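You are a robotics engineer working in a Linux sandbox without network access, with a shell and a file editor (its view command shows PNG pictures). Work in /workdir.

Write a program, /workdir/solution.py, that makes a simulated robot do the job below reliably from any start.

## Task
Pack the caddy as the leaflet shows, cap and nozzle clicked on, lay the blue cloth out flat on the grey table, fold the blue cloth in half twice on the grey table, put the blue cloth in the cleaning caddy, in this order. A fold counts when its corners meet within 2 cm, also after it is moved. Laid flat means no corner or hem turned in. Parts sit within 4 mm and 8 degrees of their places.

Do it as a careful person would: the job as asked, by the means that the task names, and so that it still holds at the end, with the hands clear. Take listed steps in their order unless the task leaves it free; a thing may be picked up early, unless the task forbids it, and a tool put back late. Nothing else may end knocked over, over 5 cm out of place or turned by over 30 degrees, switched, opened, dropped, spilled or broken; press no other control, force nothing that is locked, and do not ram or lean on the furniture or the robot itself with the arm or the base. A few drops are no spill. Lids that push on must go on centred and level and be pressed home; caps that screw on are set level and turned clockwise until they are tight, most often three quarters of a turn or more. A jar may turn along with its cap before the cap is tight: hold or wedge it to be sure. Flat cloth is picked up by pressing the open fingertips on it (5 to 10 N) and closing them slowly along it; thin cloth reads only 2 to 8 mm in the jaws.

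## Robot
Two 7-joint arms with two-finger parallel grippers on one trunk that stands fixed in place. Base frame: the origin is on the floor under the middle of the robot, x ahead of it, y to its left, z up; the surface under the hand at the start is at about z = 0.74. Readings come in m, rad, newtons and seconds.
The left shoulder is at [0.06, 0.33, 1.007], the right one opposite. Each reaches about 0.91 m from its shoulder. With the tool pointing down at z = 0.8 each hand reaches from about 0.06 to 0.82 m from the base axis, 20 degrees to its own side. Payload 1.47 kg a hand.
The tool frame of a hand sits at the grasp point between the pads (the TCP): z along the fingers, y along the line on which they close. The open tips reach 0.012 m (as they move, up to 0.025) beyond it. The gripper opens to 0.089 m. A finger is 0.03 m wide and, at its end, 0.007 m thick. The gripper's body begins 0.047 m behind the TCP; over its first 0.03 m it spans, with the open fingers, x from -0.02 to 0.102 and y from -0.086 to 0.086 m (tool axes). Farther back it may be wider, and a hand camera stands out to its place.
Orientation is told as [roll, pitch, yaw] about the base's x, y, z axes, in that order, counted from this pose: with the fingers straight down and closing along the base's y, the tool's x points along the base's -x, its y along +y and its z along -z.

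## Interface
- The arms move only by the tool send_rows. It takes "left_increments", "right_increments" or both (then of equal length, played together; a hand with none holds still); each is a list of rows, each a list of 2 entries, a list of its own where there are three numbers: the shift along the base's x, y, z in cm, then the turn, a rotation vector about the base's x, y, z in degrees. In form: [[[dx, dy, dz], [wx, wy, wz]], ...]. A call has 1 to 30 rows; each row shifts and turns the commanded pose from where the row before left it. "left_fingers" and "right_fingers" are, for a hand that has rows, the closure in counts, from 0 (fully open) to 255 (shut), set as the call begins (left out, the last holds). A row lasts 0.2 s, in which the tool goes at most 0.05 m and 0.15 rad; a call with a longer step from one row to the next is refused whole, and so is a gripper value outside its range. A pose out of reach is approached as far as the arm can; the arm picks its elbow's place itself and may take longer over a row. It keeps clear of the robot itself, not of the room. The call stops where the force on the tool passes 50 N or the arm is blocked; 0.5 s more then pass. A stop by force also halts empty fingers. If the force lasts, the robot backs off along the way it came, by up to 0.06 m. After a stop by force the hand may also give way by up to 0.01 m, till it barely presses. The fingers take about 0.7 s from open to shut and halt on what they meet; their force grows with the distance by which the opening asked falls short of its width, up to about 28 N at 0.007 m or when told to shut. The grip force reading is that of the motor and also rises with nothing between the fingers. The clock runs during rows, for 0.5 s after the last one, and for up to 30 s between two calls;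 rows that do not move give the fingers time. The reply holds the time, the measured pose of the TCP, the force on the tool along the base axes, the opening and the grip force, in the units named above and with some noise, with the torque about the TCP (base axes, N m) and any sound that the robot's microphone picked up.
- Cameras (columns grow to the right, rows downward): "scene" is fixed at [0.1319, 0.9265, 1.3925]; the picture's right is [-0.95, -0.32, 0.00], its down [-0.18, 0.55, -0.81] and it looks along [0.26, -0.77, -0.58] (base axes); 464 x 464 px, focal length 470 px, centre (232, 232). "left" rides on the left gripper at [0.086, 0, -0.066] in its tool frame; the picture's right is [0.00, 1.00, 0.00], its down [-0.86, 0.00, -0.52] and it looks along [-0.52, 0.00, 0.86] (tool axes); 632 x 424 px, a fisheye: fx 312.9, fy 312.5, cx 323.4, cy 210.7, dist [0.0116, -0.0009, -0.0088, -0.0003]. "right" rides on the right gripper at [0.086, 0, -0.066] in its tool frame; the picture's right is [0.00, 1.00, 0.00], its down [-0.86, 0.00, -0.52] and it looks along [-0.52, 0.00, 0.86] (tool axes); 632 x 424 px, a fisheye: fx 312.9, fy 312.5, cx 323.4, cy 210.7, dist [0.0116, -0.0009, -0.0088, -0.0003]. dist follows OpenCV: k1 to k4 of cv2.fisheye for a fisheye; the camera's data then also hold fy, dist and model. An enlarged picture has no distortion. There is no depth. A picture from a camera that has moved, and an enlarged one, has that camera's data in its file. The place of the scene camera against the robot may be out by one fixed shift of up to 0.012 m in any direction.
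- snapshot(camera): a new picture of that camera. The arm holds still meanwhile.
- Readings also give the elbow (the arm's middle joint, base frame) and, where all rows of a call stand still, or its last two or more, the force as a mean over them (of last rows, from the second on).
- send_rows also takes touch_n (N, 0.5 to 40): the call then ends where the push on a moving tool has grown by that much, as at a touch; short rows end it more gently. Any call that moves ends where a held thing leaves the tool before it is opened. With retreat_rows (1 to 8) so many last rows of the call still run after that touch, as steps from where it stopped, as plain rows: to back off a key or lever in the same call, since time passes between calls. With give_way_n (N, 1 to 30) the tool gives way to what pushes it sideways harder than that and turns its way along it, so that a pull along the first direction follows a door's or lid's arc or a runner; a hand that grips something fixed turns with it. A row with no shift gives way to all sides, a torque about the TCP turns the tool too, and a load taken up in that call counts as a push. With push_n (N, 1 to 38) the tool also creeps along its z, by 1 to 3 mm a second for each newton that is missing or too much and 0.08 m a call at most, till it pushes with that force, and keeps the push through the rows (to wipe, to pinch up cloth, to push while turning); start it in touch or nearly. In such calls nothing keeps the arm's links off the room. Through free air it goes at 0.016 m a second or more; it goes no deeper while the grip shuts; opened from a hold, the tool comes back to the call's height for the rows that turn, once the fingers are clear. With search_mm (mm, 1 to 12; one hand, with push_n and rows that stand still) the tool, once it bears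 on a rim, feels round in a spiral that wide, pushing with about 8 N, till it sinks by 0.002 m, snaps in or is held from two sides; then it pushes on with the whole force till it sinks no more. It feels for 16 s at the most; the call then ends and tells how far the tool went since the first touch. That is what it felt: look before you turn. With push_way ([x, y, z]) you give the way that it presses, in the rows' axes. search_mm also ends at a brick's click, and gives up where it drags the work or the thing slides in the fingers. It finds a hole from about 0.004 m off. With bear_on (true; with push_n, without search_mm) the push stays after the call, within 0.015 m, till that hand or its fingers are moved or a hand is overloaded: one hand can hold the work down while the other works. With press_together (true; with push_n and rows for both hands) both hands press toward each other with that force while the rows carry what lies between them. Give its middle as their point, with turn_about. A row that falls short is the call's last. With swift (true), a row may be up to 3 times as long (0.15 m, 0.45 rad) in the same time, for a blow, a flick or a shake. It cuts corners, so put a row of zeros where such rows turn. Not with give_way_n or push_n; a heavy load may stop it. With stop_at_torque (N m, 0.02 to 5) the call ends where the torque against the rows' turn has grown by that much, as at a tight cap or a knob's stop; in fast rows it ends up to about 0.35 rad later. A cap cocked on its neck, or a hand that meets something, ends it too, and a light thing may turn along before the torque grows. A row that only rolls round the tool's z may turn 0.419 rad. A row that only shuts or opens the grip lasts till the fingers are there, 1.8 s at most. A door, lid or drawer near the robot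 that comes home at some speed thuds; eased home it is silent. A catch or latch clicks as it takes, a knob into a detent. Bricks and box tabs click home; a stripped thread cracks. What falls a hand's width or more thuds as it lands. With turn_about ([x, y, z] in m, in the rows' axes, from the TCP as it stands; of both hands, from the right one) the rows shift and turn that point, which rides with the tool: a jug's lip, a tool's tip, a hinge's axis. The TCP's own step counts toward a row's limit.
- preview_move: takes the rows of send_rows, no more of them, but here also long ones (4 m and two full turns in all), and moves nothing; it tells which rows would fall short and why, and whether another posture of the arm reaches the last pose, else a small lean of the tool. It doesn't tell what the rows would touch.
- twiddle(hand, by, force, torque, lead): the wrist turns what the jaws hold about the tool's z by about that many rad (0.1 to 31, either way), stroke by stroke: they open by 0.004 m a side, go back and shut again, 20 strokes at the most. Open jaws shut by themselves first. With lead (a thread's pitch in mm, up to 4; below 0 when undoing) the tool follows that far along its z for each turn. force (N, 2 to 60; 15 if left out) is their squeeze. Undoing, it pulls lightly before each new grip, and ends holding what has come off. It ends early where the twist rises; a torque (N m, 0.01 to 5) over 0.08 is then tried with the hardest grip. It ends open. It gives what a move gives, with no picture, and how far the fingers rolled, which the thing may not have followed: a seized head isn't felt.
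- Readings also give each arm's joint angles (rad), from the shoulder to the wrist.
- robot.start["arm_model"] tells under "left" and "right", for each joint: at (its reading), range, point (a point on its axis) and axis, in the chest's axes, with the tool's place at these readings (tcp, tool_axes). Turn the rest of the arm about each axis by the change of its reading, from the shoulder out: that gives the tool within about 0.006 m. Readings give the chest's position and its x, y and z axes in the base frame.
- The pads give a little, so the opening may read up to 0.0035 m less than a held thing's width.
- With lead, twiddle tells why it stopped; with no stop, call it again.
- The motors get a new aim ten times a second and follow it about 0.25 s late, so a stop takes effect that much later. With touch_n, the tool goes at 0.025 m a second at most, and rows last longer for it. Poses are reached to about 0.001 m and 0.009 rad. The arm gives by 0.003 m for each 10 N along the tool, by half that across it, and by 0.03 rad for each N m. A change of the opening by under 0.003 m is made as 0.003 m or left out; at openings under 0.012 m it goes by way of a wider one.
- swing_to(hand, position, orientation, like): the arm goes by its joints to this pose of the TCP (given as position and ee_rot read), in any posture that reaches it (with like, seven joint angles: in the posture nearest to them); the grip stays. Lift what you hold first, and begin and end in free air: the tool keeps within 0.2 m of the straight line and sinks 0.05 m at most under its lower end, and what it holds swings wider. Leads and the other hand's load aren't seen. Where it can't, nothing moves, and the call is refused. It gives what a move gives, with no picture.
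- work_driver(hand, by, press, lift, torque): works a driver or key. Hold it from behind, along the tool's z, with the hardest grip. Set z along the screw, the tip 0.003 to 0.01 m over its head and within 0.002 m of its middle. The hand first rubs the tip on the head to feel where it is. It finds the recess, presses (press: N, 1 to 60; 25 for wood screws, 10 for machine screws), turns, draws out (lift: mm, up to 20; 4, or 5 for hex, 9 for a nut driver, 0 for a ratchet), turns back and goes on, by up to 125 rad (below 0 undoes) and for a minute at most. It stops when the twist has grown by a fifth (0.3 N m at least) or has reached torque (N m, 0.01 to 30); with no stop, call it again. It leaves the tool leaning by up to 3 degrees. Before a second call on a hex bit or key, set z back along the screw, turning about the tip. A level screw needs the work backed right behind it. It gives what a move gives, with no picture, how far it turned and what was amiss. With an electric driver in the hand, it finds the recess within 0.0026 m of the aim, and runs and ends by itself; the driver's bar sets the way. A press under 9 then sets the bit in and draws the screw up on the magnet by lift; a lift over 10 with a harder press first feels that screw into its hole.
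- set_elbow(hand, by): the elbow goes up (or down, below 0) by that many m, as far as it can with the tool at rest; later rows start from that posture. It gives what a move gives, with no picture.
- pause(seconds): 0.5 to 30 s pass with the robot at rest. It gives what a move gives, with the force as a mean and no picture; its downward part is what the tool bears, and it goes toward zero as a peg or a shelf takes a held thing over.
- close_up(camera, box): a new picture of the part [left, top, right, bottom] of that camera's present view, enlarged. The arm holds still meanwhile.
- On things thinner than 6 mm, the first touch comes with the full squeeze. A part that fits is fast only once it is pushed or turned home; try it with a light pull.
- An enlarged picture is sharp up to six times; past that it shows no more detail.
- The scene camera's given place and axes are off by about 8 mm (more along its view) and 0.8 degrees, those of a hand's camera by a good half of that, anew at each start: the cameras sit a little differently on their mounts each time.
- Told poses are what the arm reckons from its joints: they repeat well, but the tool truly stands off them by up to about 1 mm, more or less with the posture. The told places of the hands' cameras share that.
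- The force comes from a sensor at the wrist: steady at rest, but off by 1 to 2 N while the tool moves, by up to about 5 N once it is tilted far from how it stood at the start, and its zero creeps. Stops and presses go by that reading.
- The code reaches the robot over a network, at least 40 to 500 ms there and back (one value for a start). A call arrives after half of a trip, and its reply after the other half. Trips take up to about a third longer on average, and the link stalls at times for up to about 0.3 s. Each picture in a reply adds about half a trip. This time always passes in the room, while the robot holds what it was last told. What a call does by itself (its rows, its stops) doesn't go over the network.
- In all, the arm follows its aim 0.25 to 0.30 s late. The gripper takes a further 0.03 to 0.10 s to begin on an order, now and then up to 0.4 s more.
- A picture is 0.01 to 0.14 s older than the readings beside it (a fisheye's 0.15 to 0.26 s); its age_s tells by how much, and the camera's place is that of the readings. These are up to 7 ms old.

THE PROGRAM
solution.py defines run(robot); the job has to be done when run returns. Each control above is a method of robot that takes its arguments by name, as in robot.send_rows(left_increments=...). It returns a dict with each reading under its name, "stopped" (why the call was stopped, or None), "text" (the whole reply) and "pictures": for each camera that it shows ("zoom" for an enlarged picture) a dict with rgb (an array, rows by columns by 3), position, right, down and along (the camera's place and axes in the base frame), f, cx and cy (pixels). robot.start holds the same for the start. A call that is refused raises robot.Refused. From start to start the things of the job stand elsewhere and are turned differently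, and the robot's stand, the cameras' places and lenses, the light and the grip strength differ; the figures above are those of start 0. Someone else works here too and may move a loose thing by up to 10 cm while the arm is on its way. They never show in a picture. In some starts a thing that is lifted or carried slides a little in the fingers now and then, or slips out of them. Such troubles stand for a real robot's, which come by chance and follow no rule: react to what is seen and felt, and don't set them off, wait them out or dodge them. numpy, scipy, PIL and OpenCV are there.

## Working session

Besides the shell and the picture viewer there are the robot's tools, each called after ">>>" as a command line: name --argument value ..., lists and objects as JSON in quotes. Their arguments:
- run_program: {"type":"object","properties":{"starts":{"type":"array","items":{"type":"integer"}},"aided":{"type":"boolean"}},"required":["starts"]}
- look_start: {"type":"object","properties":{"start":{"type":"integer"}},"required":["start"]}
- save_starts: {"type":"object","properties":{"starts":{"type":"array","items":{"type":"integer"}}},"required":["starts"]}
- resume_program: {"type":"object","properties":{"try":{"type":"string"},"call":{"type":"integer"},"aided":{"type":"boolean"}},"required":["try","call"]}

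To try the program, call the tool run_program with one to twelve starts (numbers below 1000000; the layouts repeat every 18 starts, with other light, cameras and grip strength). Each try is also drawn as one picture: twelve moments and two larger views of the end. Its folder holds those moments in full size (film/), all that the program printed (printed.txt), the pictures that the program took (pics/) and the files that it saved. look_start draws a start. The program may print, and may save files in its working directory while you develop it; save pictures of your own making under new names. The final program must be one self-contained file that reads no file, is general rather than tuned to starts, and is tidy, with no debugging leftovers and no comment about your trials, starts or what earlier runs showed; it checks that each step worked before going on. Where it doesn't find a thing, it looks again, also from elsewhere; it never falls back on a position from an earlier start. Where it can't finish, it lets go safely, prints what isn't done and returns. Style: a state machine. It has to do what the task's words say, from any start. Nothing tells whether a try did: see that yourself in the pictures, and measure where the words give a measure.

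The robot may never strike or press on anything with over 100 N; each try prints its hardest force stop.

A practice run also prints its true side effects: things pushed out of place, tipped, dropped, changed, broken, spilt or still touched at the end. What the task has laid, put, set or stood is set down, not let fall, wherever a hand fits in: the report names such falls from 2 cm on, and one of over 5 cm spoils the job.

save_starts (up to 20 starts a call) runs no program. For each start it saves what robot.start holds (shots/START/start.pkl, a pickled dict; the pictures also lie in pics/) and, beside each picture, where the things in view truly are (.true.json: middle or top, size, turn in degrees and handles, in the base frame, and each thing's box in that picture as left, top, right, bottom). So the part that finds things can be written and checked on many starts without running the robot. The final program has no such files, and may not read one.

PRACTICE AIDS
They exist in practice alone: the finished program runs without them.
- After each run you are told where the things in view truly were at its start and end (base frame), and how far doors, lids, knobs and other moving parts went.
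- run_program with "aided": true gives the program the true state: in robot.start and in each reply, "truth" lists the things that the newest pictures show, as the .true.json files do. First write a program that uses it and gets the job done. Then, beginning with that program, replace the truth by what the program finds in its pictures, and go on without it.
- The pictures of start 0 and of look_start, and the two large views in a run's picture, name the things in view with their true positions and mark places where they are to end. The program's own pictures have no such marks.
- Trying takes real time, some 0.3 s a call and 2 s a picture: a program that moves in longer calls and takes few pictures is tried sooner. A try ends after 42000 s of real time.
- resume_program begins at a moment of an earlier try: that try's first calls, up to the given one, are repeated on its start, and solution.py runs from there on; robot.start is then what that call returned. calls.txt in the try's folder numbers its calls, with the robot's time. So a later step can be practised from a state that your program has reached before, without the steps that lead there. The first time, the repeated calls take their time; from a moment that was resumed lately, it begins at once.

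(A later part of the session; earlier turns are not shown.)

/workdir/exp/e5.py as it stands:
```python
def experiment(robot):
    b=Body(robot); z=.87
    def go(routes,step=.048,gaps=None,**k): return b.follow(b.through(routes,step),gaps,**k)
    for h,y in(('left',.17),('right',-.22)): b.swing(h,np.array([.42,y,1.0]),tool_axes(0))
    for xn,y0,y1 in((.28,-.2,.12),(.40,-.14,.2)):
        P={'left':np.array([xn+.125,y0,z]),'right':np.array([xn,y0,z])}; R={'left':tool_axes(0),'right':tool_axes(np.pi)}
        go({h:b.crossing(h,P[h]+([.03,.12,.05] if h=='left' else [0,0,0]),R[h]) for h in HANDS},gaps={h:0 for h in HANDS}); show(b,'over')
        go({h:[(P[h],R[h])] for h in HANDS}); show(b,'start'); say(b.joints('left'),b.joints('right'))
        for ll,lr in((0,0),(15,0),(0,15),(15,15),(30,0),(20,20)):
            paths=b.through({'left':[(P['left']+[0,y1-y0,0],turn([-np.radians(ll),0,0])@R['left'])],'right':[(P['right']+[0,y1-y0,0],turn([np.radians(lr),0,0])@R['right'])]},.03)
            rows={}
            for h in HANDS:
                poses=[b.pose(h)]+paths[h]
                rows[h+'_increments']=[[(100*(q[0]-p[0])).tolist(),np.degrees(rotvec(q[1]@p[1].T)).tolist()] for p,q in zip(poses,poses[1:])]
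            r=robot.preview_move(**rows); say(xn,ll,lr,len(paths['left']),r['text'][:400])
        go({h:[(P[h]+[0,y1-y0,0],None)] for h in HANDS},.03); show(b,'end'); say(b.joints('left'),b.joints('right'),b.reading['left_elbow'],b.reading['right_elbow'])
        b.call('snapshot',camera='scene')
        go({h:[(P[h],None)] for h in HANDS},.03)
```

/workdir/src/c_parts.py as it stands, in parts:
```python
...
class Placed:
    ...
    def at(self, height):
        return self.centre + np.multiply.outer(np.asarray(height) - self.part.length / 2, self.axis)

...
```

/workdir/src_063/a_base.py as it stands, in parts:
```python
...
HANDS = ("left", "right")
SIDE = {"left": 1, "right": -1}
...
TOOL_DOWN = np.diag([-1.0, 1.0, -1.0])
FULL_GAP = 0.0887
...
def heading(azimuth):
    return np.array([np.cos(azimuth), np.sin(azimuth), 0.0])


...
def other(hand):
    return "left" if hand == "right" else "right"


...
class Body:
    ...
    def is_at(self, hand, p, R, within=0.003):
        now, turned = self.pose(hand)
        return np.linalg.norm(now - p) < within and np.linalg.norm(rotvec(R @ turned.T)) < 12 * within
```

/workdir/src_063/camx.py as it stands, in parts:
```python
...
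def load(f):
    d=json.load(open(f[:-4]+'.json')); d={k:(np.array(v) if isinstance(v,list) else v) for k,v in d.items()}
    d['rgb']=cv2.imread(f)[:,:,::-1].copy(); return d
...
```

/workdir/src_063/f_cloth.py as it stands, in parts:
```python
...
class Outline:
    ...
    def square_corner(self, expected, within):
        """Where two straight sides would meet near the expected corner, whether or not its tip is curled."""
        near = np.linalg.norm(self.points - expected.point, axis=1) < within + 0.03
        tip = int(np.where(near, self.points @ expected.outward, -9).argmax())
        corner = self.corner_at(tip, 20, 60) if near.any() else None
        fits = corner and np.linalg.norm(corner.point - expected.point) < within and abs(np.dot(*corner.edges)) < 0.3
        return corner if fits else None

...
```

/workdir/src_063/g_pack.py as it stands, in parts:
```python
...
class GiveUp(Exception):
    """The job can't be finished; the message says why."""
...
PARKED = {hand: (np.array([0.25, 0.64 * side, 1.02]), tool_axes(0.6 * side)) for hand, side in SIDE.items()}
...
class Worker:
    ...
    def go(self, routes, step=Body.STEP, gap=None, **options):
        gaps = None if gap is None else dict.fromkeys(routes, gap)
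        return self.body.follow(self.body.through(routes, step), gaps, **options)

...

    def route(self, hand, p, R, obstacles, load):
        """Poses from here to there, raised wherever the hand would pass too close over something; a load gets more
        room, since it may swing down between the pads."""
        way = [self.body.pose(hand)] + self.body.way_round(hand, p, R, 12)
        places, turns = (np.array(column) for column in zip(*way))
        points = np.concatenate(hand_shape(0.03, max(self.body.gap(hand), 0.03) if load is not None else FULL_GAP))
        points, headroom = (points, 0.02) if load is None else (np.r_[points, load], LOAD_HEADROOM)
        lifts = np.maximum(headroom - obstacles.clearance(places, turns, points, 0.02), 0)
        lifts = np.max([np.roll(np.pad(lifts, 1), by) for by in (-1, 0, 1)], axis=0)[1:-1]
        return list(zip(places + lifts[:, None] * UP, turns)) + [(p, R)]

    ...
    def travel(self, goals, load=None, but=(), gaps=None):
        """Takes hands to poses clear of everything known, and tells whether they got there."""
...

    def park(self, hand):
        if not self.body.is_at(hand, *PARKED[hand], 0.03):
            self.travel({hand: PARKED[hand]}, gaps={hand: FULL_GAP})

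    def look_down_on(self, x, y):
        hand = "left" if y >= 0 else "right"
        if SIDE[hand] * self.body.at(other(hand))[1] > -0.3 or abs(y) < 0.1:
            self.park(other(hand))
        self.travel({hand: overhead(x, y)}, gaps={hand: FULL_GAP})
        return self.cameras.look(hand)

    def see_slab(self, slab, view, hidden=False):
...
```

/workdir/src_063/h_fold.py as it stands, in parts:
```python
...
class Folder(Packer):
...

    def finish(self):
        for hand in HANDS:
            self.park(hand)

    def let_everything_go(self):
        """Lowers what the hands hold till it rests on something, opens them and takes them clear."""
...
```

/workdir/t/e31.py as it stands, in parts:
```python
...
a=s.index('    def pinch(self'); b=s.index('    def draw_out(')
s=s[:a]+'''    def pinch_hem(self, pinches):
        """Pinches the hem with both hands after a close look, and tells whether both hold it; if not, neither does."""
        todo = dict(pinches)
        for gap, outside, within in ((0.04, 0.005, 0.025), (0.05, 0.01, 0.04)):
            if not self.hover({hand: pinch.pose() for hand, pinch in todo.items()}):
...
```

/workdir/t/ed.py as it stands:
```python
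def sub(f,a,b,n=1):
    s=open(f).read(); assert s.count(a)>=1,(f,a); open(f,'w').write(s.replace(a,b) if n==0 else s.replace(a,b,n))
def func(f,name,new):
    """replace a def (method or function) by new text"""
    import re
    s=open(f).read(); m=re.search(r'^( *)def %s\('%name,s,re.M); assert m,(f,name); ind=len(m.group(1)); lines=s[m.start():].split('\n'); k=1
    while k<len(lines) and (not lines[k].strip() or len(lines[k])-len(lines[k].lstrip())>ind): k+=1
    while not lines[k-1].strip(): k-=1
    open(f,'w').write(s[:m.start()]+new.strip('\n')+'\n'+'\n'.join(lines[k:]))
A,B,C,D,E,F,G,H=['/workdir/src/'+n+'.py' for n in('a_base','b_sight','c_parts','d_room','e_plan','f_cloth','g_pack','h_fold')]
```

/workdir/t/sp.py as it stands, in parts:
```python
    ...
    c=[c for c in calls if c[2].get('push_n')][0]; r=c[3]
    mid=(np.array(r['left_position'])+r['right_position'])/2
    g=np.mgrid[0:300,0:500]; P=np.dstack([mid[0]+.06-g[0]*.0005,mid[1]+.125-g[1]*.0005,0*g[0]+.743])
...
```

```bash
cd /workdir && cat exp/c1.py exp/nz5.py exp/full.py src/dev.py src/dev2.py; ls exp; cat t/ld.py
```

```text
def ti(v): return np.round(1000*np.asarray(v)).astype(int)
def CT():
    t=truth('blue cloth'); return (np.array(t['own_corners']),t) if t else (None,None)
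def cloth_line():
    C,t=CT()
    if C is None: return ''
    d=lambda i,j:np.linalg.norm(C[i]-C[j]); sp=max(d(i,j) for i in range(4) for j in range(4))
    s='open %.2f top %d '%(t['lies_open'],1000*(t['top_z']-.74))
    if sp<.1: m=at_height(C.mean(0),C[:,2].min()); return s+'SPREAD xy %d 3d %d %s at %s'%(1000*max(np.linalg.norm((p-q)[:2]) for p in C for q in C),1000*sp,ti(C-m).tolist(),ti(m))
    for a,b,c,e in((0,3,1,2),(0,1,3,2)):
        if d(a,b)+d(c,e)<.15: return s+'MISS %d %d %s %s'%(1000*d(a,b),1000*d(c,e),ti(C[b]-C[a]),ti(C[e]-C[c]))
    return s+'C %s'%ti(C-[0,0,.74]).tolist()
def cerr(c):
    C,t=CT()
    if c is None: return 'None'
    if C is None: return '?'
    e=np.linalg.norm((C-c.point)[:,:2],axis=1); return ('C%d%s'%(e.argmin(),ti(c.point-C[e.argmin()])[:2]) if e.min()<.025 else '--')+' s%.2f'%c.score
def _quad(s,q,*a): say('      quad',None if q is None else 'len %s dents %s tips %s %s'%(ti(q.lengths),ti(q.dents),ti(np.linalg.norm(q.tips-q.points,axis=1)),[cerr(Corner(p,0,0))[:-6] for p in q.points]),'#%d'%_N[0])
wrap(Folder,'look_at_folded',_quad)
wrap(Folder,'holds_cloth',lambda s,r,hs:say('      holds',[(h[0],round(1000*s.body.gap(h),1),round(float(s.body.at(h)[2]),4)) for h in hs]))
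wrap(ClothPlanner,'strip_place',lambda s,r,*a:say('      strip',r.middle-.087*r.out,'turn %d'%np.degrees(azimuth_of(-r.out))))
wrap(ClothPlanner,'stowing',lambda s,r,*a:say('      stow way %d own %s cam %d ease %.2f'%(np.degrees(azimuth_of(r[1])),np.sign(s.room.slabs[CADDY].own(s.room.slabs[CADDY].centre+r[1]))[:2],np.degrees(azimuth_of(r[0][0][1][:,0])),s.ease([{'right':r[0]}],.04)[0])))
CLOTHLIM=[4,260]
def drive2(job,state,stop=None):
    try:
        while state and state.__name__!=stop:
            b=job.body; n=state.__name__
            if n=='after_packing': job.t0=b.reading['time_s']
            if hasattr(job,'t0'):
                say('#%d t=%.0f real=%.0f %s'%(_N[0],b.reading['time_s'],time.time()-_T0,n.upper()),'gaps %.1f %.1f apart %d'%(1000*b.gap('left'),1000*b.gap('right'),1000*np.linalg.norm(b.at('left')-b.at('right'))),cloth_line())
                if b.reading['time_s']-job.t0>CLOTHLIM[1] or job.attempts['find two corners of the cloth']>CLOTHLIM[0]: raise GiveUp('dev limit')
            else:
                h=job.trip.hand if job.trip else 'left'
                say('#%d t=%.1f real=%.0f %s %s | %s %s gap %.1f'%(_N[0],b.reading['time_s'],time.time()-_T0,n.upper(),getattr(job.part,'name',''),h[0],b.at(h),1000*b.gap(h)))
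                if b.reading['time_s']>LIMIT[0] or sum(job.attempts.values())>LIMIT[1] or any(v>LIMIT[2] for k,v in job.attempts.items() if k.startswith('find')):
                    say('GIVEUP dev limit',dict(job.attempts)); print('RIGID LIMIT',job.part.name)
                    if job.held is not None: raise GiveUp('holding')
                    state=job.after_packing; continue
            try: state=state()
            except GiveUp as e:
                if hasattr(job,'t0'): raise
                say('GIVEUP',e); print('GIVEUP',e); state=job.after_packing
    except GiveUp as e: say('GIVEUP',e); print('GIVEUP',e)
    finally: pickle.dump(_VIEWS,open('views.pkl','wb'))
    print(len(job.room.packed),'packed',job.steps_done,'done t=%.0f'%job.body.reading['time_s'],cloth_line()[:60])
class ClothOnly(Folder):
    def next_part(self): return self.after_packing
wrap(Outline,'square_corner',lambda s,r,*a:say('      square',cerr(r),'blunt %d'%(1000*s.distance_to(r.point)) if r else '',cloth_line()[14:],'#%d'%_N[0]))
wrap(Worker,'confirm_slab',lambda s,r,sl,*a:hasattr(s,'t0') and say('      confirm',r,'%.2f'%s.room.slabs[sl].score,s.room.slabs[sl].centre,(truth('cleaning caddy') or {}).get('centre')))
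def rep(j,tag): say('      REP',tag,'gap %.1f z %.3f'%(1000*j.body.gap('right'),j.body.at('right')[2]),cloth_line())
wrap(Folder,'see_pinch',lambda s,r,h,*a:say('      pinch',h,cerr(r),'#%d'%_N[0]))
def _ch(s,r,pl,o):
    al=sorted([*s.whole_hems(o),*s.part_hems(o)],key=lambda h:-h[0])
    say('      choose',r.__name__,[(h[0],cerr(p),'' if p.at_corner else 'P') for h,p in s.pinches.items()],*(['out %d'%np.degrees(azimuth_of(s.hem.out)),ti(s.hem.middle)[:2]] if s.hem else []),'#%d'%_N[0],'top',*['%.2f/%d %s %s;'%(m,w,cerr(p['left'])[:2],cerr(p['right'])[:2]) for m,w,p,_ in al[:3]])
wrap(Folder,'choose_hem',_ch)
wrap(Folder,'see_overhang',lambda s,r,e:say('      overhang',None if r is None else ti(r)[:2],'expected',ti(e)[:2],'tip',ti(s.body.at('right')-under_edge(.194,0,.7205)[0]),'C',ti(CT()[0]).tolist() if CT()[0] is not None else '','#%d'%_N[0]))
def _stem(s,r,h,p,R):
    t,b=truth('blower nozzle'),truth('air blower')
    say('      STEM',r,*(['off',mm(np.array(t['centre'])-b['centre']),'tilt',t['tilt']] if t and b else []))
wrap(Packer,'find_stem',_stem)
CLOTHLIM[:]=[5,340]
def experiment(robot):
    j=Folder(robot); drive2(j,j.look_round)

# ---- dev helpers
import time, pickle, traceback
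np.set_printoptions(precision=4,suppress=True,linewidth=220)
_LOG=open('log.txt','w'); _T0=time.time(); _N=[0]; _CALLS=[]; _LAST=[None]
def say(*a):
    print(*a,file=_LOG); _LOG.flush()
_call=Body.call
def _logged(self,name,**k):
    r=_call(self,name,**k); _N[0]+=1; _LAST[0]=r
    _CALLS.append((_N[0],name,k,{a:b for a,b in r.items() if a not in('pictures',)},None))
    if r.get('stopped'): say('   #%d %s STOP %s'%(_N[0],name,r['stopped'][:110]))
    extra=[l for l in r['text'].split('\n') if not l.startswith(('left_','right_','chest','time_s','left joints','right joints','taken')) and 'of its own' not in l and 'stops so far' not in l and l[:40]!=(r.get('stopped') or '')[:40] and l.strip()]
    if extra: say('   #%d %s TEXT %s'%(_N[0],name,' | '.join(extra)[:300]))
    return r
Body.call=_logged
def show(b,tag,hands=HANDS):
    r=b.reading
    say('#%d t=%.1f real=%.0f %s'%(_N[0],r['time_s'],time.time()-_T0,tag),*['| %s %s F%s gap %.4f gf %.0f'%(h[0],r[h+'_position'],r[h+'_force'],r[h+'_finger_gap'],r[h+'_grip_force']) for h in hands])
def truth(name,r=None):
    for t in (r or _LAST[0]).get('truth',[]):
        if t['name']==name and 'centre' in t: return t
def zoom(b,cam,point,half):
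    v=View(b.robot.start['pictures'][cam]); u=v.pixels(point)
    if cam!='scene':
        p0,R0=np.array(b.robot.start[cam+'_position']),Rotation.from_euler('xyz',b.robot.start[cam+'_ee_rot']).as_matrix()@TOOL_DOWN
        p,R=b.pose(cam); u=v.pixels(p0+R0@R.T@(np.asarray(point)-p))
    H,W=v.rgb.shape[:2]; u=np.clip(u,half,[W-half,H-half])
    return b.call('close_up',camera=cam,box=[int(u[0]-half),int(u[1]-half),int(u[0]+half),int(u[1]+half)])
def dump(): pickle.dump(_CALLS,open('calls.pkl','wb'))
import os
START=int(os.getcwd().split('start')[-1].split('_')[0])
def layout(robot):
    c=truth('blue cloth',robot.start)['centre']
    C=[[0.446,-0.007],[0.441,0.025],[0.444,-0.023],[0.359,-0.024],[0.41,0.029],[0.45,0.09],[0.413,-0.066],[0.484,-0.026],[0.444,-0.012],[0.418,0.067],[0.441,0.042],[0.369,-0.01],[0.493,-0.031],[0.392,-0.056],[0.391,0.142],[0.462,0.008],[0.454,-0.088],[0.444,-0.077]]
    return int(np.argmin(np.linalg.norm(np.array(C)-c[:2],axis=1)))
def run(robot):
    try: experiment(robot)
    except Exception: say(traceback.format_exc()); print(traceback.format_exc()[-300:])
    dump()

# ---- dev wrappers
TN={SPRAY:'screen spray',BLOWER:'air blower',CAP:'spray cap',NOZZLE:'blower nozzle',BRUSH:'keyboard brush'}
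def mm(v): return np.round(1000*np.asarray(v),1)
def err(p):
    t=truth(TN[p.part]) if p is not None else None
    if p is None: return 'None'
    return '%s s%.2f %s t%.1f'%(p.part.name,p.score,p.centre,np.degrees(p.tilt))+(' ERR%s T%d'%(mm(p.centre-t['centre']),t['tilt']) if t else '')
_VIEWS=[]
def wrap(cls,name,after):
    f=getattr(cls,name)
    def g(self,*a,**k):
        r=f(self,*a,**k); after(self,r,*a,**k); return r
    g.__name__=name; setattr(cls,name,g)
def hold(h): return 'az%d ln%d c%.2f o%d'%(np.degrees(azimuth_of(np.cross(UP,h.R[:,1])))%360,np.degrees(np.arctan2(h.R[2,0],-h.R[2,2])),h.cost,1000*h.opening)
def trip(t): return 'NO PLAN' if t is None else '%s g%d/%d %.2f: %s > %s'%(t.hand,np.degrees(t.grip.slant),1000*t.grip.height,t.cost,hold(t.pick),hold(t.place))+(' FINAL' if t.final else ' @%.2f,%.2f'%tuple(t.target.centre[:2]))
wrap(Packer,'plan',lambda s,r:say('      plan',trip(r)))
wrap(Packer,'see_part',lambda s,r,*a:say('      see',err(r)))
_sh=Packer.see_held
def _see_held(s,v):
    n=s.in_hand(); r=_sh(s,v); say('      held nominal',err(n),'| fit',err(r),'d_tool',mm((r.centre-n.centre)@v.tool[1]),'dang %.1f'%np.degrees(angle(r.axis,n.axis))); return r
Packer.see_held=_see_held
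wrap(Packer,'press',lambda s,r,h,f,*a,**k:say('      press',f,k,'z %.4f'%s.body.at(h)[2],'F',s.body.force(h),'gap %.1f'%(1000*s.body.gap(h)),s.clicked,(truth(TN[s.part]) or {}).get('centre')))
wrap(Worker,'change_posture',lambda s,r,h,*a:say('      change_posture',h,s.body.at(h),s.body.joints(h)))
def _seat(s,r,v):
    t=truth('cleaning caddy'); l=s.room.slabs[CADDY]; line='      seat %s caddy s%.2f'%(r,l.score)
    if t and s.part in HOLES: line+=' hole ERR%s'%mm(l.place([*HOLES[s.part][:2],0])-Laid(CADDY,at_height(t['centre'],.769),np.radians(t['yaw'])).place([*HOLES[s.part][:2],0]))
    if s.part in BASES: line+=' base '+err(s.room.parts[BASES[s.part][0]])
    say(line)
wrap(Packer,'see_seat',_seat)
wrap(Packer,'feel_down',lambda s,r,h,*a:say('      down %.1f'%(1000*r),'F',s.body.force(h)))
wrap(Packer,'is_seated',lambda s,r,p:say('      seated',r,err(p),'off',mm(p.centre-seat_of(p.part,s.room).centre)) if np.linalg.norm(p.centre-seat_of(p.part,s.room).centre)<.05 else None)
wrap(Worker,'see_slab',lambda s,r,slab,v,*a:say('      slab',slab.colour,r,*([s.room.slabs[slab].centre,round(np.degrees(s.room.slabs[slab].yaw)),'%.2f'%s.room.slabs[slab].score] if r else [])))
wrap(Worker,'see_parts',lambda s,r,v:say('      parts',' | '.join(err(p) for k,p in s.room.parts.items() if k not in s.room.packed)))
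wrap(Cameras,'calibrate',lambda s,r,h:say('      calib',h,mm(s.mounts[h][:3]),np.degrees(s.mounts[h][3:]).round(2),s.greys[h]))
def _travel(s,r,goals,*a,**k):
    for h,(p,R) in goals.items():
        if not r: say('      NOT ARRIVED',h,mm(s.body.at(h)-p),'q',s.body.joints(h),'want',s.body.arms[h].posture(p,R))
wrap(Worker,'travel',_travel)
def _look(s,v,h,*a,**k): _VIEWS.append((_N[0],h,v.tool,v.gap,s.mounts[h],s.greys[h],_LAST[0].get('truth')))
wrap(Cameras,'look',_look)
LIMIT=[480,70,4]
def drive(job,state):
    try:
        while state:
            h=job.trip.hand if getattr(job,'trip',None) else 'left'; b=job.body
            say('#%d t=%.1f real=%.0f %s %s | %s %s gap %.1f'%(_N[0],b.reading['time_s'],time.time()-_T0,state.__name__.upper(),getattr(job.part,'name',''),h[0],b.at(h),1000*b.gap(h)))
            if b.reading['time_s']>LIMIT[0] or sum(job.attempts.values())>LIMIT[1] or any(v>LIMIT[2] for k,v in job.attempts.items() if k.startswith('find')): raise GiveUp('dev limit %s'%dict(job.attempts))
            state=state()
    except GiveUp as e: say('GIVEUP',e); print('GIVEUP',e)
    finally: pickle.dump(_VIEWS,open('views.pkl','wb'))
_v.py
c1.py
c2.py
cl.py
d1.py
e1.py
e10.py
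e11.py
e2.py
e3.py
e4.py
e5.py
e6.py
e7.py
e8.py
e9.py
ear.py
f1.py
f1a.py
f2.py
f2a.py
force.py
fs.py
full.py
k1.py
lib10.py
lib11.py
lib8.py
m1.py
m2.py
nz1.py
nz5.py
p1.py
pat.py
r1.py
r2.py
r24.py
r3.py
r4.py
r5.py
r51.py
r6.py
r7.py
rigid.py
rlib.py
rs.py
s1.py
s1a.py
uf.py
import sys,glob,json,pickle,os,time
for _f in sorted(glob.glob('/workdir/src/[a-f]_*.py')):
    if 'old' not in _f: exec(compile(open(_f).read(),_f,'exec'))
np.set_printoptions(precision=4,suppress=True,linewidth=200)
def shots(run):
    calls=[]; last=None
    for c in pickle.load(open(f'/workdir/runs/{run}/calls.pkl','rb')):
        if 'left_position' in c[3]: last=c[3]
        if c[1] in('snapshot','close_up'): calls.append((c[0],c[1],c[2],{**(last or {}),**c[3]}))
    files=[f for f in sorted(glob.glob(f'/workdir/runs/{run}/pics/*.png'),key=lambda f:int(os.path.basename(f).split('_')[0])) if not os.path.basename(f).startswith('000_')]
    out=[]
    for c,f in zip(calls,files):
        d=json.load(open(f[:-4]+'.json')); d['rgb']=cv2.imread(f)[:,:,::-1].copy(); h=c[2]['camera']; r=c[3]
        pose=None if h=='scene' else (np.array(r[h+'_position']),Rotation.from_euler('xyz',r[h+'_ee_rot']).as_matrix()@TOOL_DOWN)
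        out.append(dict(pic=d,hand=h,pose=pose,file=f,reading=r,n=c[0],args=c[2]))
    return out
def sample(img,px):
    px=np.asarray(px,np.float32); sh=px.shape[:-1]; p=px.reshape(-1,sh[-1],2)
    return cv2.remap(img,p[...,0],p[...,1],cv2.INTER_LINEAR,borderMode=cv2.BORDER_REPLICATE).reshape(sh+img.shape[2:])
CAM=np.array([.0864,0,-.066])
def corrected(s,m):
    v=View(s['pic']); R=s['pose'][1]; v.origin=v.origin+R@m[:3]; v.axes=v.axes@turn(R@m[3:6]).T
    if len(m)>6: v.focal=v.focal*(1+m[6])
    return v

def calibrated(run,cache={}):
    S=shots(run); out={}
    for h in HANDS:
        own=[s for s in S if s['hand']==h]; grey=table_grey(View(own[0]['pic']))
        m0=rough_mount(View(own[0]['pic'],own[0]['pose'],grey=grey)); m,met=fine_mount([s['pic'] for s in own[3:5]],own[3]['pose'],m0,grey); out[h]=(m0,m,met,grey)
        for s in own: s['view']=View(s['pic'],s['pose'],m,grey)
    return S,out
NAMES=['screen spray','air blower','spray cap','blower nozzle','keyboard brush']
def partviews(S):
    out={n:[] for n in NAMES}; k=-1
    for s in S[10:]:
        if s['hand']=='right': k+=1
        else: out[NAMES[k]].append(s)
    return out
def load20(st):
    f=f'/workdir/t/c{st}.pkl'; S=shots(f'020_start{st}')
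    if not os.path.exists(f): pickle.dump(calibrated(f'020_start{st}')[1],open(f,'wb'))
    o=pickle.load(open(f,'rb'))
    for s in S: s['view']=View(s['pic'],s['pose'],o[s['hand']][1],o[s['hand']][3])
    return S,pickle.load(open(f'/workdir/runs/020_start{st}/T.pkl','rb'))
PN=dict(zip(NAMES,(SPRAY,BLOWER,CAP,NOZZLE,BRUSH)))
def overlay(v,p,size=500,margin=25):
    im=np.uint8(np.clip(v.rgb*140,0,255))[:,:,::-1].copy(); P,N=p.outline(v); off,fall=edge_offsets(v,p.part.edge_image(v,p.cover(v)),P,N,.0015)
    px=v.pixels(P); a=v.pixels(p.rings()).reshape(-1,2); lo,hi=a.min(0)-margin,a.max(0)+margin; w=(hi-lo).max(); lo=(lo+hi)/2-w/2; k=size/w
    im=cv2.warpAffine(im,np.float32([[k,0,-lo[0]*k],[0,k,-lo[1]*k]]),(size,size))
    for q,o,f in zip(px,off,fall): cv2.circle(im,tuple(np.int32((q-lo)*k+.5)),1,(255,255,255) if abs(o)<.0003 and f>.05 else (255,0,255) if f>.05 else (255,128,0),-1)
    return im
def tile(ims,cols,f='/workdir/v/a.png'):
    ims=ims+[0*ims[0]]*(-len(ims)%cols); cv2.imwrite(f,np.vstack([np.hstack(ims[i:i+cols]) for i in range(0,len(ims),cols)]))
def views(run):
    """call number -> (View, truth dict)"""
    V=pickle.load(open(f'/workdir/runs/{run}/views.pkl','rb')); S={s['n']:s for s in shots(run)}; out={}
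    for n,h,tool,gap,m,g,T in V:
        v=View(S[n]['pic'],tool,m,g,gap); v.file=S[n]['file']; v.hand=h; out[n]=(v,{t['name']:t for t in (T or []) if 'centre' in t})
    return out
def plain(v,size=400):
    im=np.uint8(np.clip(v.rgb*140,0,255))[:,:,::-1].copy(); k=size/max(im.shape[:2]); im=cv2.resize(im,None,fx=k,fy=k,interpolation=cv2.INTER_AREA)
    return cv2.copyMakeBorder(im,0,size-im.shape[0],0,size-im.shape[1],cv2.BORDER_CONSTANT)
def label(im,t): cv2.putText(im,str(t),(3,14),0,.5,(0,0,0),3); cv2.putText(im,str(t),(3,14),0,.5,(255,255,255),1); return im
```

```bash
cd /workdir && ls runs | grep 063; grep -n "would meet\|force" runs/063_start164/log.txt | head; python3 - <<'E'
import pickle,numpy as np
exec(open('t/ld.py').read())
C=pickle.load(open('runs/063_start164/calls.pkl','rb'))
for c in C:
    r=c[3]
    if 'would meet' in (r.get('text') or ''):
        i=C.index(c); 
        for d in C[i-2:i+2]:
            q=d[3]
            if 'left_position' in q: print(d[0],d[1],q['left_position'],q['left_ee_rot'],q['right_position'],q.get('stopped'),[l for l in q['text'].split('\n') if 'meet' in l])
        break
E
```

```text
063_start160
063_start161
063_start162
063_start163
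063_start164
063_start165
063_start166
063_start167
063_start168
063_start169
063_start170
063_start171
37:   #42 send_rows STOP stopped in row 12 (right hand): the force on the tool changed by as much as was asked; the commanded pose now 
56:   #60 send_rows STOP stopped in row 12 (left hand): the force on the tool changed by as much as was asked; the commanded pose now l
63:   #65 send_rows TEXT left hand out of reach, approached as far as the arm can: row 8 (row 8: the arm would meet the other arm; short by 0.013 m and 0.07 rad)
67:   #67 send_rows TEXT left hand out of reach, approached as far as the arm can: row 1 (row 1: the arm would meet the other arm; short by 0.008 m and 0.0 rad)
71:   #69 send_rows TEXT left hand out of reach, approached as far as the arm can: row 1 (row 1: the arm would meet the other arm; short by 0.007 m and 0.0 rad)
75:   #72 send_rows TEXT left hand out of reach, approached as far as the arm can: row 1 (row 1: the arm would meet the other arm; short by 0.007 m and 0.0 rad)
79:   #74 send_rows TEXT left hand out of reach, approached as far as the arm can: row 1 (row 1: the arm would meet the other arm; short by 0.007 m and 0.0 rad)
83:   #76 send_rows TEXT left hand out of reach, approached as far as the arm can: row 1 (row 1: the arm would meet the other arm; short by 0.007 m and 0.0 rad)
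84:   #77 send_rows TEXT left hand out of reach, approached as far as the arm can: row 1 (row 1: the arm would meet the other arm; short by 0.044 m and 0.105 rad)
88:   #80 send_rows STOP stopped in row 15 (left hand): the force on the tool passed its limit at 54 N (the readings are from after the
63 send_rows [0.3503, -0.3775, 0.8343] [0.007, 1.136, 1.577] [0.2502, -0.64, 1.0201] None []
65 send_rows [0.2312, -0.3351, 0.917] [0.157, 0.658, 1.635] [0.2502, -0.6401, 1.02] None ['left hand out of reach, approached as far as the arm can: row 8 (row 8: the arm would meet the other arm; short by 0.013 m and 0.07 rad)']
```

```bash
cd /workdir && cat t/mock.py; grep -l "would meet" runs/0[4-6]*/log.txt | head -30; cat src/d_room.py | sed -n 60,144p
```

```text
__name__='x'; exec(open('/workdir/t/free.py').read())
for f in ('g_pack','h_fold','i_run'): exec(compile(open('/workdir/src/%s.py'%f).read(),f,'exec'))
import copy,traceback
class Fake:
    class Refused(Exception): pass
    def __init__(s,n): s.start=pickle.load(open(f'/workdir/shots/{n}/start.pkl','rb')); s.r={k:v for k,v in s.start.items() if k!='pictures'}; s.arms={h:Arm(s.start,h) for h in HANDS}; s.hold=.003
    def set(s,h,p,R):
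        s.r[h+'_position']=list(p); s.r[h+'_ee_rot']=list(Rotation.from_matrix(R@TOOL_DOWN).as_euler('xyz')); q=s.arms[h].posture(p,R)
        if not np.isnan(q[0]): s.r[h+'_joint angles']=list(q)
    def send_rows(s,**k):
        s.r=dict(s.r)
        for h in HANDS:
            if h+'_increments' not in k: continue
            p=np.array(s.r[h+'_position']); R=Rotation.from_euler('xyz',s.r[h+'_ee_rot']).as_matrix()@TOOL_DOWN
            for d,w in k[h+'_increments']:
                assert np.linalg.norm(d)<=5.001 and np.linalg.norm(w)<=8.6,(d,w); p=p+np.array(d)/100; R=turn(np.radians(w))@R
            s.set(h,p,R)
            if h+'_fingers' in k: s.r[h+'_finger_gap']=max(FULL_GAP*(1-k[h+'_fingers']/255),s.hold)
        return {**s.r,'stopped':None,'text':''}
    def swing_to(s,hand,position,orientation,like): s.r=dict(s.r); s.set(hand,np.array(position),Rotation.from_euler('xyz',orientation).as_matrix()@TOOL_DOWN); return {**s.r,'stopped':None,'text':''}
    def snapshot(s,camera): return {'pictures':{camera:s.start['pictures'][camera]},'stopped':None,'text':''}
    def close_up(s,camera,box): return {'pictures':{'zoom':s.start['pictures'][camera]},'stopped':None,'text':''}
def job(n):
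    f=Fake(n); j=Folder(f); j.room=room_of(n)
    for h in HANDS:
        pic=f.start['pictures'][h]; j.cameras.mounts[h]=np.zeros(6); j.cameras.greys[h]=table_grey(View(pic)); j.cameras.lenses[h]=View(pic,j.body.pose(h),np.zeros(6),j.cameras.greys[h])
    return j
def go(j,f,*a):
    t=time.time()
    try: r=f(*a); print(f.__name__,'->',getattr(r,'__name__',r),'%.1fs'%(time.time()-t),end=' | '); return r
    except GiveUp as e: print(f.__name__,'GiveUp',e)
    except Exception: traceback.print_exc()
if sys.argv[0].endswith('mock.py'):
  for n in (0,1,8):
    j=job(n); O={h:Outline(j.cameras.lenses['left']) for h in HANDS}; j.after_packing()
    s=go(j,j.choose_hem,j.planner(),O)
    if j.hem:
        j.pinches={'right':j.pinches.get('right') or j.pinches['left']}; j.see_pinch=lambda *a:True; go(j,j.draw_clear); go(j,j.hang_cloth); go(j,j.draw_out)
    go(j,j.widen_gap); j.part=NOZZLE; j.room.parts[NOZZLE]=Placed(NOZZLE,at_height(j.room.slabs[BOARD].place([.05,0,0]),TABLE+NOZZLE.radius),heading(j.room.slabs[BOARD].yaw+np.pi/2)); go(j,j.make_room)
    j.body.move('right',*under_edge(.207,-.02,.745,38,.006),gap=0); go(j,j.hoist_folded); go(j,j.stow_folded); go(j,j.check_stowed); go(j,j.put_cloth_down); go(j,j.let_everything_go); print()
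runs/045_start36/log.txt
runs/045_start38/log.txt
runs/045_start50/log.txt
runs/047_start54/log.txt
runs/047_start68/log.txt
runs/048_start74/log.txt
runs/049_start25/log.txt
runs/049_start29/log.txt
runs/049_start43/log.txt
runs/049_start56/log.txt
runs/051_start78/log.txt
runs/059_start140/log.txt
runs/063_start164/log.txt
            paint(image, laid.place(slab.outline), slab.top)
            for hollow in slab.pockets + [[x, y, 0] + radius * SPOKES for x, y, radius in slab.holes]:
                paint(image, laid.place(hollow), HOLE_FLOOR)
        return image

    def supports(self, point, radius):
        """The heights that a part near that point may rest at."""
        around = point + radius * np.linspace(0, 1, 7)[:, None, None] * SPOKES
        heights = {round(float(height), 3) for height in np.unique(look_up(self.floors(), around))}
        return sorted(heights | (set(np.arange(TABLE + 0.01, self.cloth_top, 0.02)) if self.on_cloth(point) else set()))

    def on_cloth(self, point):
        return look_up(self.cloth, point + 0.03 * SPOKES).mean() > 0.45

    def bears(self, placed, within):
        """Whether there is something at the right height under the part's weight."""
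        foot = placed.centre[2] - placed.part.rise(placed.axis)
        weight = placed.at(placed.part.length * (0.35 if placed.part is NOZZLE else 0.5))
        if placed.part is BRUSH and placed.axis[2] > 0.9 and abs(foot - HOLE_FLOOR) > 0.003:
            return False
        if placed.part is NOZZLE and abs(placed.tilt - PROPPED) < 0.05:
            return all(height in self.supports(placed.at(end), within)
                       for end, height in ((0, TABLE), (NOZZLE.length, BOARD_TOP)))
        return self.on_cloth(weight) or bool((np.abs(np.array(self.supports(weight, within)) - foot) < 0.003).any())

    def heights(self, but=(), leaflet_from=0.74, with_cloth=True):
        leaflet = TABLE + np.clip(1.4 * (GRID[..., 0] - leaflet_from), 0, 0.3) * (GRID[..., 1] < 0.27)
        inward = CELL * cv2.distanceTransform(np.uint8(self.cloth), cv2.DIST_L2, 5)
        cloth = np.minimum(TABLE + 0.004 * self.cloth + 1.5 * inward, self.cloth_top if with_cloth else TABLE)
        image = np.float32(np.max([self.floors(), self.fixed, leaflet, cloth], axis=0))
        for slab, laid in self.slabs.items():
            if slab.pegs:
                paint(image, min(laid.place(slab.pegs), key=lambda peg: peg[0]) + 0.004 * SPOKES, slab.top + 0.009)
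        for rings in (placed.rings() for part, placed in self.parts.items() if part not in but):
            for pair in zip(rings, rings[1:]):
                image = np.maximum(image, paint(np.zeros_like(image), np.array(pair), np.max(pair, axis=(0, 1))[2]))
        return image

    def hides(self, view, but=None):
        """Where the packed parts stand in a picture."""
        covers = [self.parts[part].cover(view) for part in self.packed if part is not but]
        width = 2 * round(0.002 / view.grain(view.on_level(view.size / 2, TABLE))) + 1
        return cv2.dilate(np.uint8(np.any(covers + [0 * view.fingers], axis=0)), np.ones((width, width))) > 0

    def see_cloth(self, view):
        level = GRID + 0.015 * UP
        shown = view.sample(view.fingers, level) < 0.5
        blue = np.uint8(view.sample(view.coloured("blue") & view.on_table, level) > 0.5)
        self.cloth[shown] = cv2.morphologyEx(blue, cv2.MORPH_OPEN, np.ones((3, 3)))[shown] > 0


def box_points(xs, ys, zs, spacing):
    return np.array(list(product(*(np.linspace(a, b, int(abs(b - a) / spacing) + 2) for a, b in (xs, ys, zs)))))


def hand_shape(narrow, wide):
    """Points on the fingers and on the rest of the hand, in the tool frame, over a range of openings."""
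    tip, inner, outer = tip_length(narrow), narrow / 2, wide / 2
    fingers = box_points((-0.015, 0.015), (inner, outer + 0.0075), (tip - 0.04, tip), 0.009)
    rest = np.r_[box_points((-0.02, 0.02), (outer, outer + 0.042), (-0.075, tip - 0.046), 0.02),
                 box_points((-0.02, 0.102), (0.0, 0.025), (-0.09, -0.047), 0.024),
                 box_points((-0.038, 0.038), (0.0, 0.05), (-0.15, -0.08), 0.026),
                 box_points((-0.042, 0.042), (0.0, 0.04), (-0.29, -0.17), 0.03)]
    return tuple(np.r_[points, points * [1, -1, 1]] for points in (fingers, rest))


class Obstacles:
    """Heights round the table, widened by several margins, and how far a hand keeps above them."""

    def __init__(self, heights):
        self.maps = {margin: widened(heights, margin) for margin in (0.0025, 0.008, 0.02, 0.045)}

    def above(self, points, margin):
        return (points[..., 2] - look_up(self.maps[margin], points)).min(-1)

    def clearance(self, p, R, points, margin):
        """For each pose, the least height over the obstacles of points that ride with the tool."""
        return self.above(p[:, None] + points @ R.transpose(0, 2, 1), margin)

    def arm_clearance(self, arm, q):
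        """The least height over the obstacles of the forearm and of the wrist with its motors."""
        _, _, joints, axes = arm.forward(np.nan_to_num(q))
        wrist, across = joints[:, 5], 0.08 * axes[:, 5]
        ends = (joints[:, 3], wrist), (joints[:, 6] - 0.06 * axes[:, 6], wrist), (wrist - across, wrist + across)
        return self.above(np.concatenate([np.linspace(*pair, 4, axis=1) for pair in ends], axis=1), 0.045) - 0.055
```

```bash
cd /workdir && python3 - <<'E'
import pickle,numpy as np,glob,re
exec(open('t/ld.py').read())
for f in sorted(glob.glob('runs/0[4-6]*/calls.pkl')):
    try: C=pickle.load(open(f,'rb'))
    except Exception as e: continue
    k=0
    for c in C:
        r=c[3]
        if 'would meet' in (r.get('text') or '') and 'left_position' in r:
            k+=1
            if k>2: break
            l=[l for l in r['text'].split('\n') if 'would meet' in l][0]
            print(f.split('/')[1],c[0],c[1],[a[:1] for a in c[2] if 'incr' in a],'L',r['left_position'],'R',r['right_position'],l[:5],re.findall('would meet ([^;]*)',l)[0][:30])
E
```

```text
045_start36 180 send_rows ['r', 'l'] L [0.2671, -0.0096, 1.001] R [0.2557, -0.0742, 0.8783] left  the other arm
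045_start38 62 send_rows ['l'] L [0.2449, -0.3607, 0.8991] R [0.2501, -0.6399, 1.0197] left  the other arm
045_start50 200 send_rows ['r', 'l'] L [0.2488, 0.0255, 1.0126] R [0.2504, -0.0699, 0.8791] left  the other arm
047_start54 177 send_rows ['l', 'r'] L [0.3871, -0.0532, 0.7738] R [0.2211, -0.166, 0.7705] right the robot's body
047_start54 178 send_rows ['r', 'l'] L [0.3877, -0.0527, 0.8165] R [0.2211, -0.1657, 0.7706] right the robot's body
047_start68 195 send_rows ['r', 'l'] L [0.2529, 0.0068, 1.0081] R [0.2513, -0.0875, 0.8791] left  the other arm
048_start74 59 send_rows ['l'] L [0.224, -0.3195, 0.9294] R [0.2501, -0.6395, 1.0197] left  the other arm
049_start25 159 send_rows ['l', 'r'] L [0.3417, -0.0781, 0.8998] R [0.4507, -0.118, 0.9648] left  the other arm
049_start29 174 send_rows ['l', 'r'] L [0.4385, 0.1366, 0.9714] R [0.3493, 0.0813, 0.911] right the other arm
049_start29 182 send_rows ['l', 'r'] L [0.3401, -0.0905, 0.8952] R [0.4525, -0.1232, 0.9648] left  the other arm
049_start43 137 send_rows ['l', 'r'] L [0.3443, -0.0864, 0.8953] R [0.4514, -0.1214, 0.9645] left  the other arm
049_start56 60 send_rows ['l'] L [0.2123, -0.362, 0.9424] R [0.2504, -0.6391, 1.0196] left  the other arm
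051_start78 101 send_rows ['l', 'r'] L [0.3297, -0.1284, 0.8857] R [0.4593, -0.1524, 0.9682] left  the other arm
059_start140 264 send_rows ['r'] L [0.285, 0.2856, 1.0456] R [0.1501, 0.0479, 0.7686] right the robot's body
063_start164 65 send_rows ['l'] L [0.2312, -0.3351, 0.917] R [0.2502, -0.6401, 1.02] left  the other arm
063_start164 67 send_rows ['l'] L [0.2314, -0.3349, 0.9181] R [0.2502, -0.64, 1.0201] left  the other arm
```

```bash
cd /workdir && cat > t/meet.py <<'E'
import pickle,numpy as np,glob,re
exec(open('t/ld.py').read())
def pose(r,h): return np.array(r[h+'_position']),Rotation.from_euler('xyz',r[h+'_ee_rot']).as_matrix()@TOOL_DOWN
S=np.array([.06,-.33,1.007])
PT=np.array([[0,0,0],[.1,0,-.06],[0,0,-.25]])
for run,n in (('045_start38',62),('048_start74',59),('049_start56',60),('063_start164',65)):
    C=pickle.load(open(f'runs/{run}/calls.pkl','rb')); R=[c for c in C if 'left_position' in c[3]]
    i=[c[0] for c in R].index(n)
    for c in R[i-1:i+2]:
        p,M=pose(c[3],'left'); P=p+PT@M.T
        print(run,c[0],np.round(p,3),'dist xy',np.linalg.norm((P-S)[:,:2],axis=1).round(3),'3d',np.linalg.norm(P-S,axis=1).round(3),'relbow',c[3]['right_elbow'],'cam',P[1].round(3))
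# all left-hand poses without complaint: least distances
best=[]
for f in sorted(glob.glob('runs/0[56]*/calls.pkl')):
    try: C=pickle.load(open(f,'rb'))
    except Exception: continue
    for c in C:
        r=c[3]
        if 'left_position' in r and 'would meet' not in r['text']:
            for h,s in (('left',1),('right',-1)):
                p,M=pose(r,h); P=p+PT@M.T; d=np.linalg.norm((P-S*[1,s,1])[:,:2],axis=1)
                if d.min()<.27: best.append((round(d.min(),3),f.split('/')[1],c[0],h,p.round(3).tolist(),d.argmin()))
best.sort(); seen=set()
for b in best:
    if b[1] not in seen: seen.add(b[1]); print(b)
    if len(seen)>14: break
E
python3 t/meet.py
```

```text
045_start38 60 [ 0.351 -0.38   0.836] dist xy [0.295 0.293 0.34 ] 3d [0.341 0.298 0.346] relbow [0.039, -0.2709, 1.2981] cam [ 0.35  -0.367  0.952]
045_start38 62 [ 0.245 -0.361  0.899] dist xy [0.187 0.204 0.267] 3d [0.216 0.204 0.274] relbow [0.039, -0.2709, 1.2981] cam [ 0.256 -0.387  1.012]
045_start38 64 [0.38  0.329 1.059] dist xy [0.733 0.759 0.687] 3d [0.735 0.774 0.737] relbow [0.039, -0.2709, 1.2981] cam [0.435 0.329 1.162]
048_start74 57 [ 0.35  -0.379  0.837] dist xy [0.294 0.292 0.341] 3d [0.34  0.297 0.347] relbow [-0.024, -0.3138, 1.2919] cam [ 0.35  -0.367  0.953]
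048_start74 59 [ 0.224 -0.32   0.929] dist xy [0.164 0.182 0.238] 3d [0.182 0.184 0.271] relbow [-0.024, -0.3138, 1.2919] cam [ 0.238 -0.37   1.034]
048_start74 61 [0.38  0.33  1.059] dist xy [0.734 0.759 0.688] 3d [0.735 0.775 0.738] relbow [-0.024, -0.3138, 1.2919] cam [0.434 0.33  1.162]
049_start56 58 [ 0.351 -0.378  0.834] dist xy [0.295 0.292 0.341] 3d [0.342 0.298 0.348] relbow [-0.0252, -0.314, 1.2919] cam [ 0.35  -0.365  0.95 ]
049_start56 60 [ 0.212 -0.362  0.942] dist xy [0.156 0.176 0.254] 3d [0.169 0.182 0.274] relbow [-0.0252, -0.314, 1.2919] cam [ 0.226 -0.389  1.055]
049_start56 62 [0.381 0.331 1.06 ] dist xy [0.735 0.76  0.69 ] 3d [0.737 0.776 0.74 ] relbow [-0.0252, -0.314, 1.2919] cam [0.436 0.331 1.163]
063_start164 63 [ 0.35  -0.378  0.834] dist xy [0.294 0.293 0.341] 3d [0.341 0.298 0.348] relbow [-0.0059, -0.2999, 1.296] cam [ 0.351 -0.365  0.95 ]
063_start164 65 [ 0.231 -0.335  0.917] dist xy [0.171 0.189 0.249] 3d [0.193 0.19  0.271] relbow [-0.0059, -0.2999, 1.296] cam [ 0.243 -0.377  1.025]
063_start164 67 [ 0.231 -0.335  0.918] dist xy [0.171 0.189 0.25 ] 3d [0.193 0.19  0.271] relbow [-0.0059, -0.2999, 1.296] cam [ 0.244 -0.377  1.026]
(np.float64(0.099), '063_start167', 81, 'left', [0.287, -0.342, 1.088], np.int64(2))
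(np.float64(0.134), '061_start139', 107, 'left', [0.324, -0.339, 1.086], np.int64(2))
(np.float64(0.166), '059_start142', 85, 'right', [0.264, 0.273, 0.793], np.int64(1))
(np.float64(0.167), '063_start160', 85, 'right', [0.265, 0.271, 0.794], np.int64(1))
(np.float64(0.171), '063_start164', 70, 'left', [0.231, -0.335, 0.918], np.int64(0))
(np.float64(0.191), '055_start121', 95, 'right', [0.344, 0.267, 0.853], np.int64(1))
(np.float64(0.194), '061_start136', 115, 'left', [0.337, -0.395, 1.022], np.int64(2))
(np.float64(0.201), '059_start136', 35, 'left', [0.345, -0.405, 0.993], np.int64(2))
(np.float64(0.204), '059_start131', 80, 'left', [0.296, -0.269, 0.864], np.int64(1))
(np.float64(0.205), '062_start149', 77, 'right', [0.29, 0.353, 0.794], np.int64(1))
(np.float64(0.206), '061_start113', 77, 'left', [0.298, -0.268, 0.892], np.int64(1))
(np.float64(0.206), '063_start170', 18, 'right', [0.314, 0.269, 0.903], np.int64(1))
(np.float64(0.207), '055_start113', 71, 'left', [0.299, -0.266, 0.89], np.int64(1))
(np.float64(0.207), '061_start131', 81, 'left', [0.298, -0.267, 0.856], np.int64(1))
(np.float64(0.208), '057_start131', 73, 'left', [0.3, -0.27, 0.853], np.int64(1))
```

```bash
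cd /workdir && cp -r src src_064pre && python3 - <<'E'
exec(open('t/ed.py').read())
sub(G,'''        places, turns = (np.array(column) for column in zip(*way))
''','''        places, turns = (np.array(column) for column in zip(*way))
        places = self.off_shoulder(hand, places, turns)
''')
sub(G,'''    def route(self, hand, p, R, obstacles, load):''','''    def off_shoulder(self, hand, places, turns):
        """Those places on a way, moved forward where the fingers or the camera would cut close by the other arm."""
        x, y, _ = (np.array([places, places + turns @ [0.1, 0, -0.06]]) - self.body.arms[other(hand)].shoulder).T
        keep = min(0.26, np.hypot(x, y)[[0, -1]].min())
        short = (np.sqrt(np.maximum(keep ** 2 - y ** 2, 0)) - x) * (np.abs(y) < keep)
        return places + short.max(1, initial=0)[:, None] * heading(0)

    def route(self, hand, p, R, obstacles, load):''')
func(G,'park','''
    def park(self, hand):
        """Takes a hand out of the other's way; one that is held up on the way is first drawn out into the open."""
        for _ in range(3):
            if self.body.is_at(hand, *PARKED[hand], 0.03) or self.travel({hand: PARKED[hand]}, gaps={hand: FULL_GAP}):
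                return
            x, y, z = self.body.at(hand)
            self.go({hand: [([x + 0.02, y, max(z, 0.93)], None), ([0.45, 0.7 * y, max(z, 0.98)], None)]}, 0.03)
        if SIDE[hand] * self.body.at(hand)[1] < 0.25:
            raise GiveUp(f"could not take the {hand} hand out of the way")
''')
func(H,'finish','''
    def finish(self):
        for hand in HANDS:
            self.park(hand)
''')
E
grep -n "park(" src/[gh]_*.py
```

```text
src/g_pack.py:104:    def park(self, hand):
src/g_pack.py:117:            self.park(other(hand))
src/g_pack.py:145:        self.park("right")
src/g_pack.py:292:        self.park(other(hand))
src/g_pack.py:572:        self.park("left")
src/h_fold.py:215:        self.park(other(*self.pinches))
src/h_fold.py:224:            self.park(other(hand))
src/h_fold.py:527:            self.park(hand)
```

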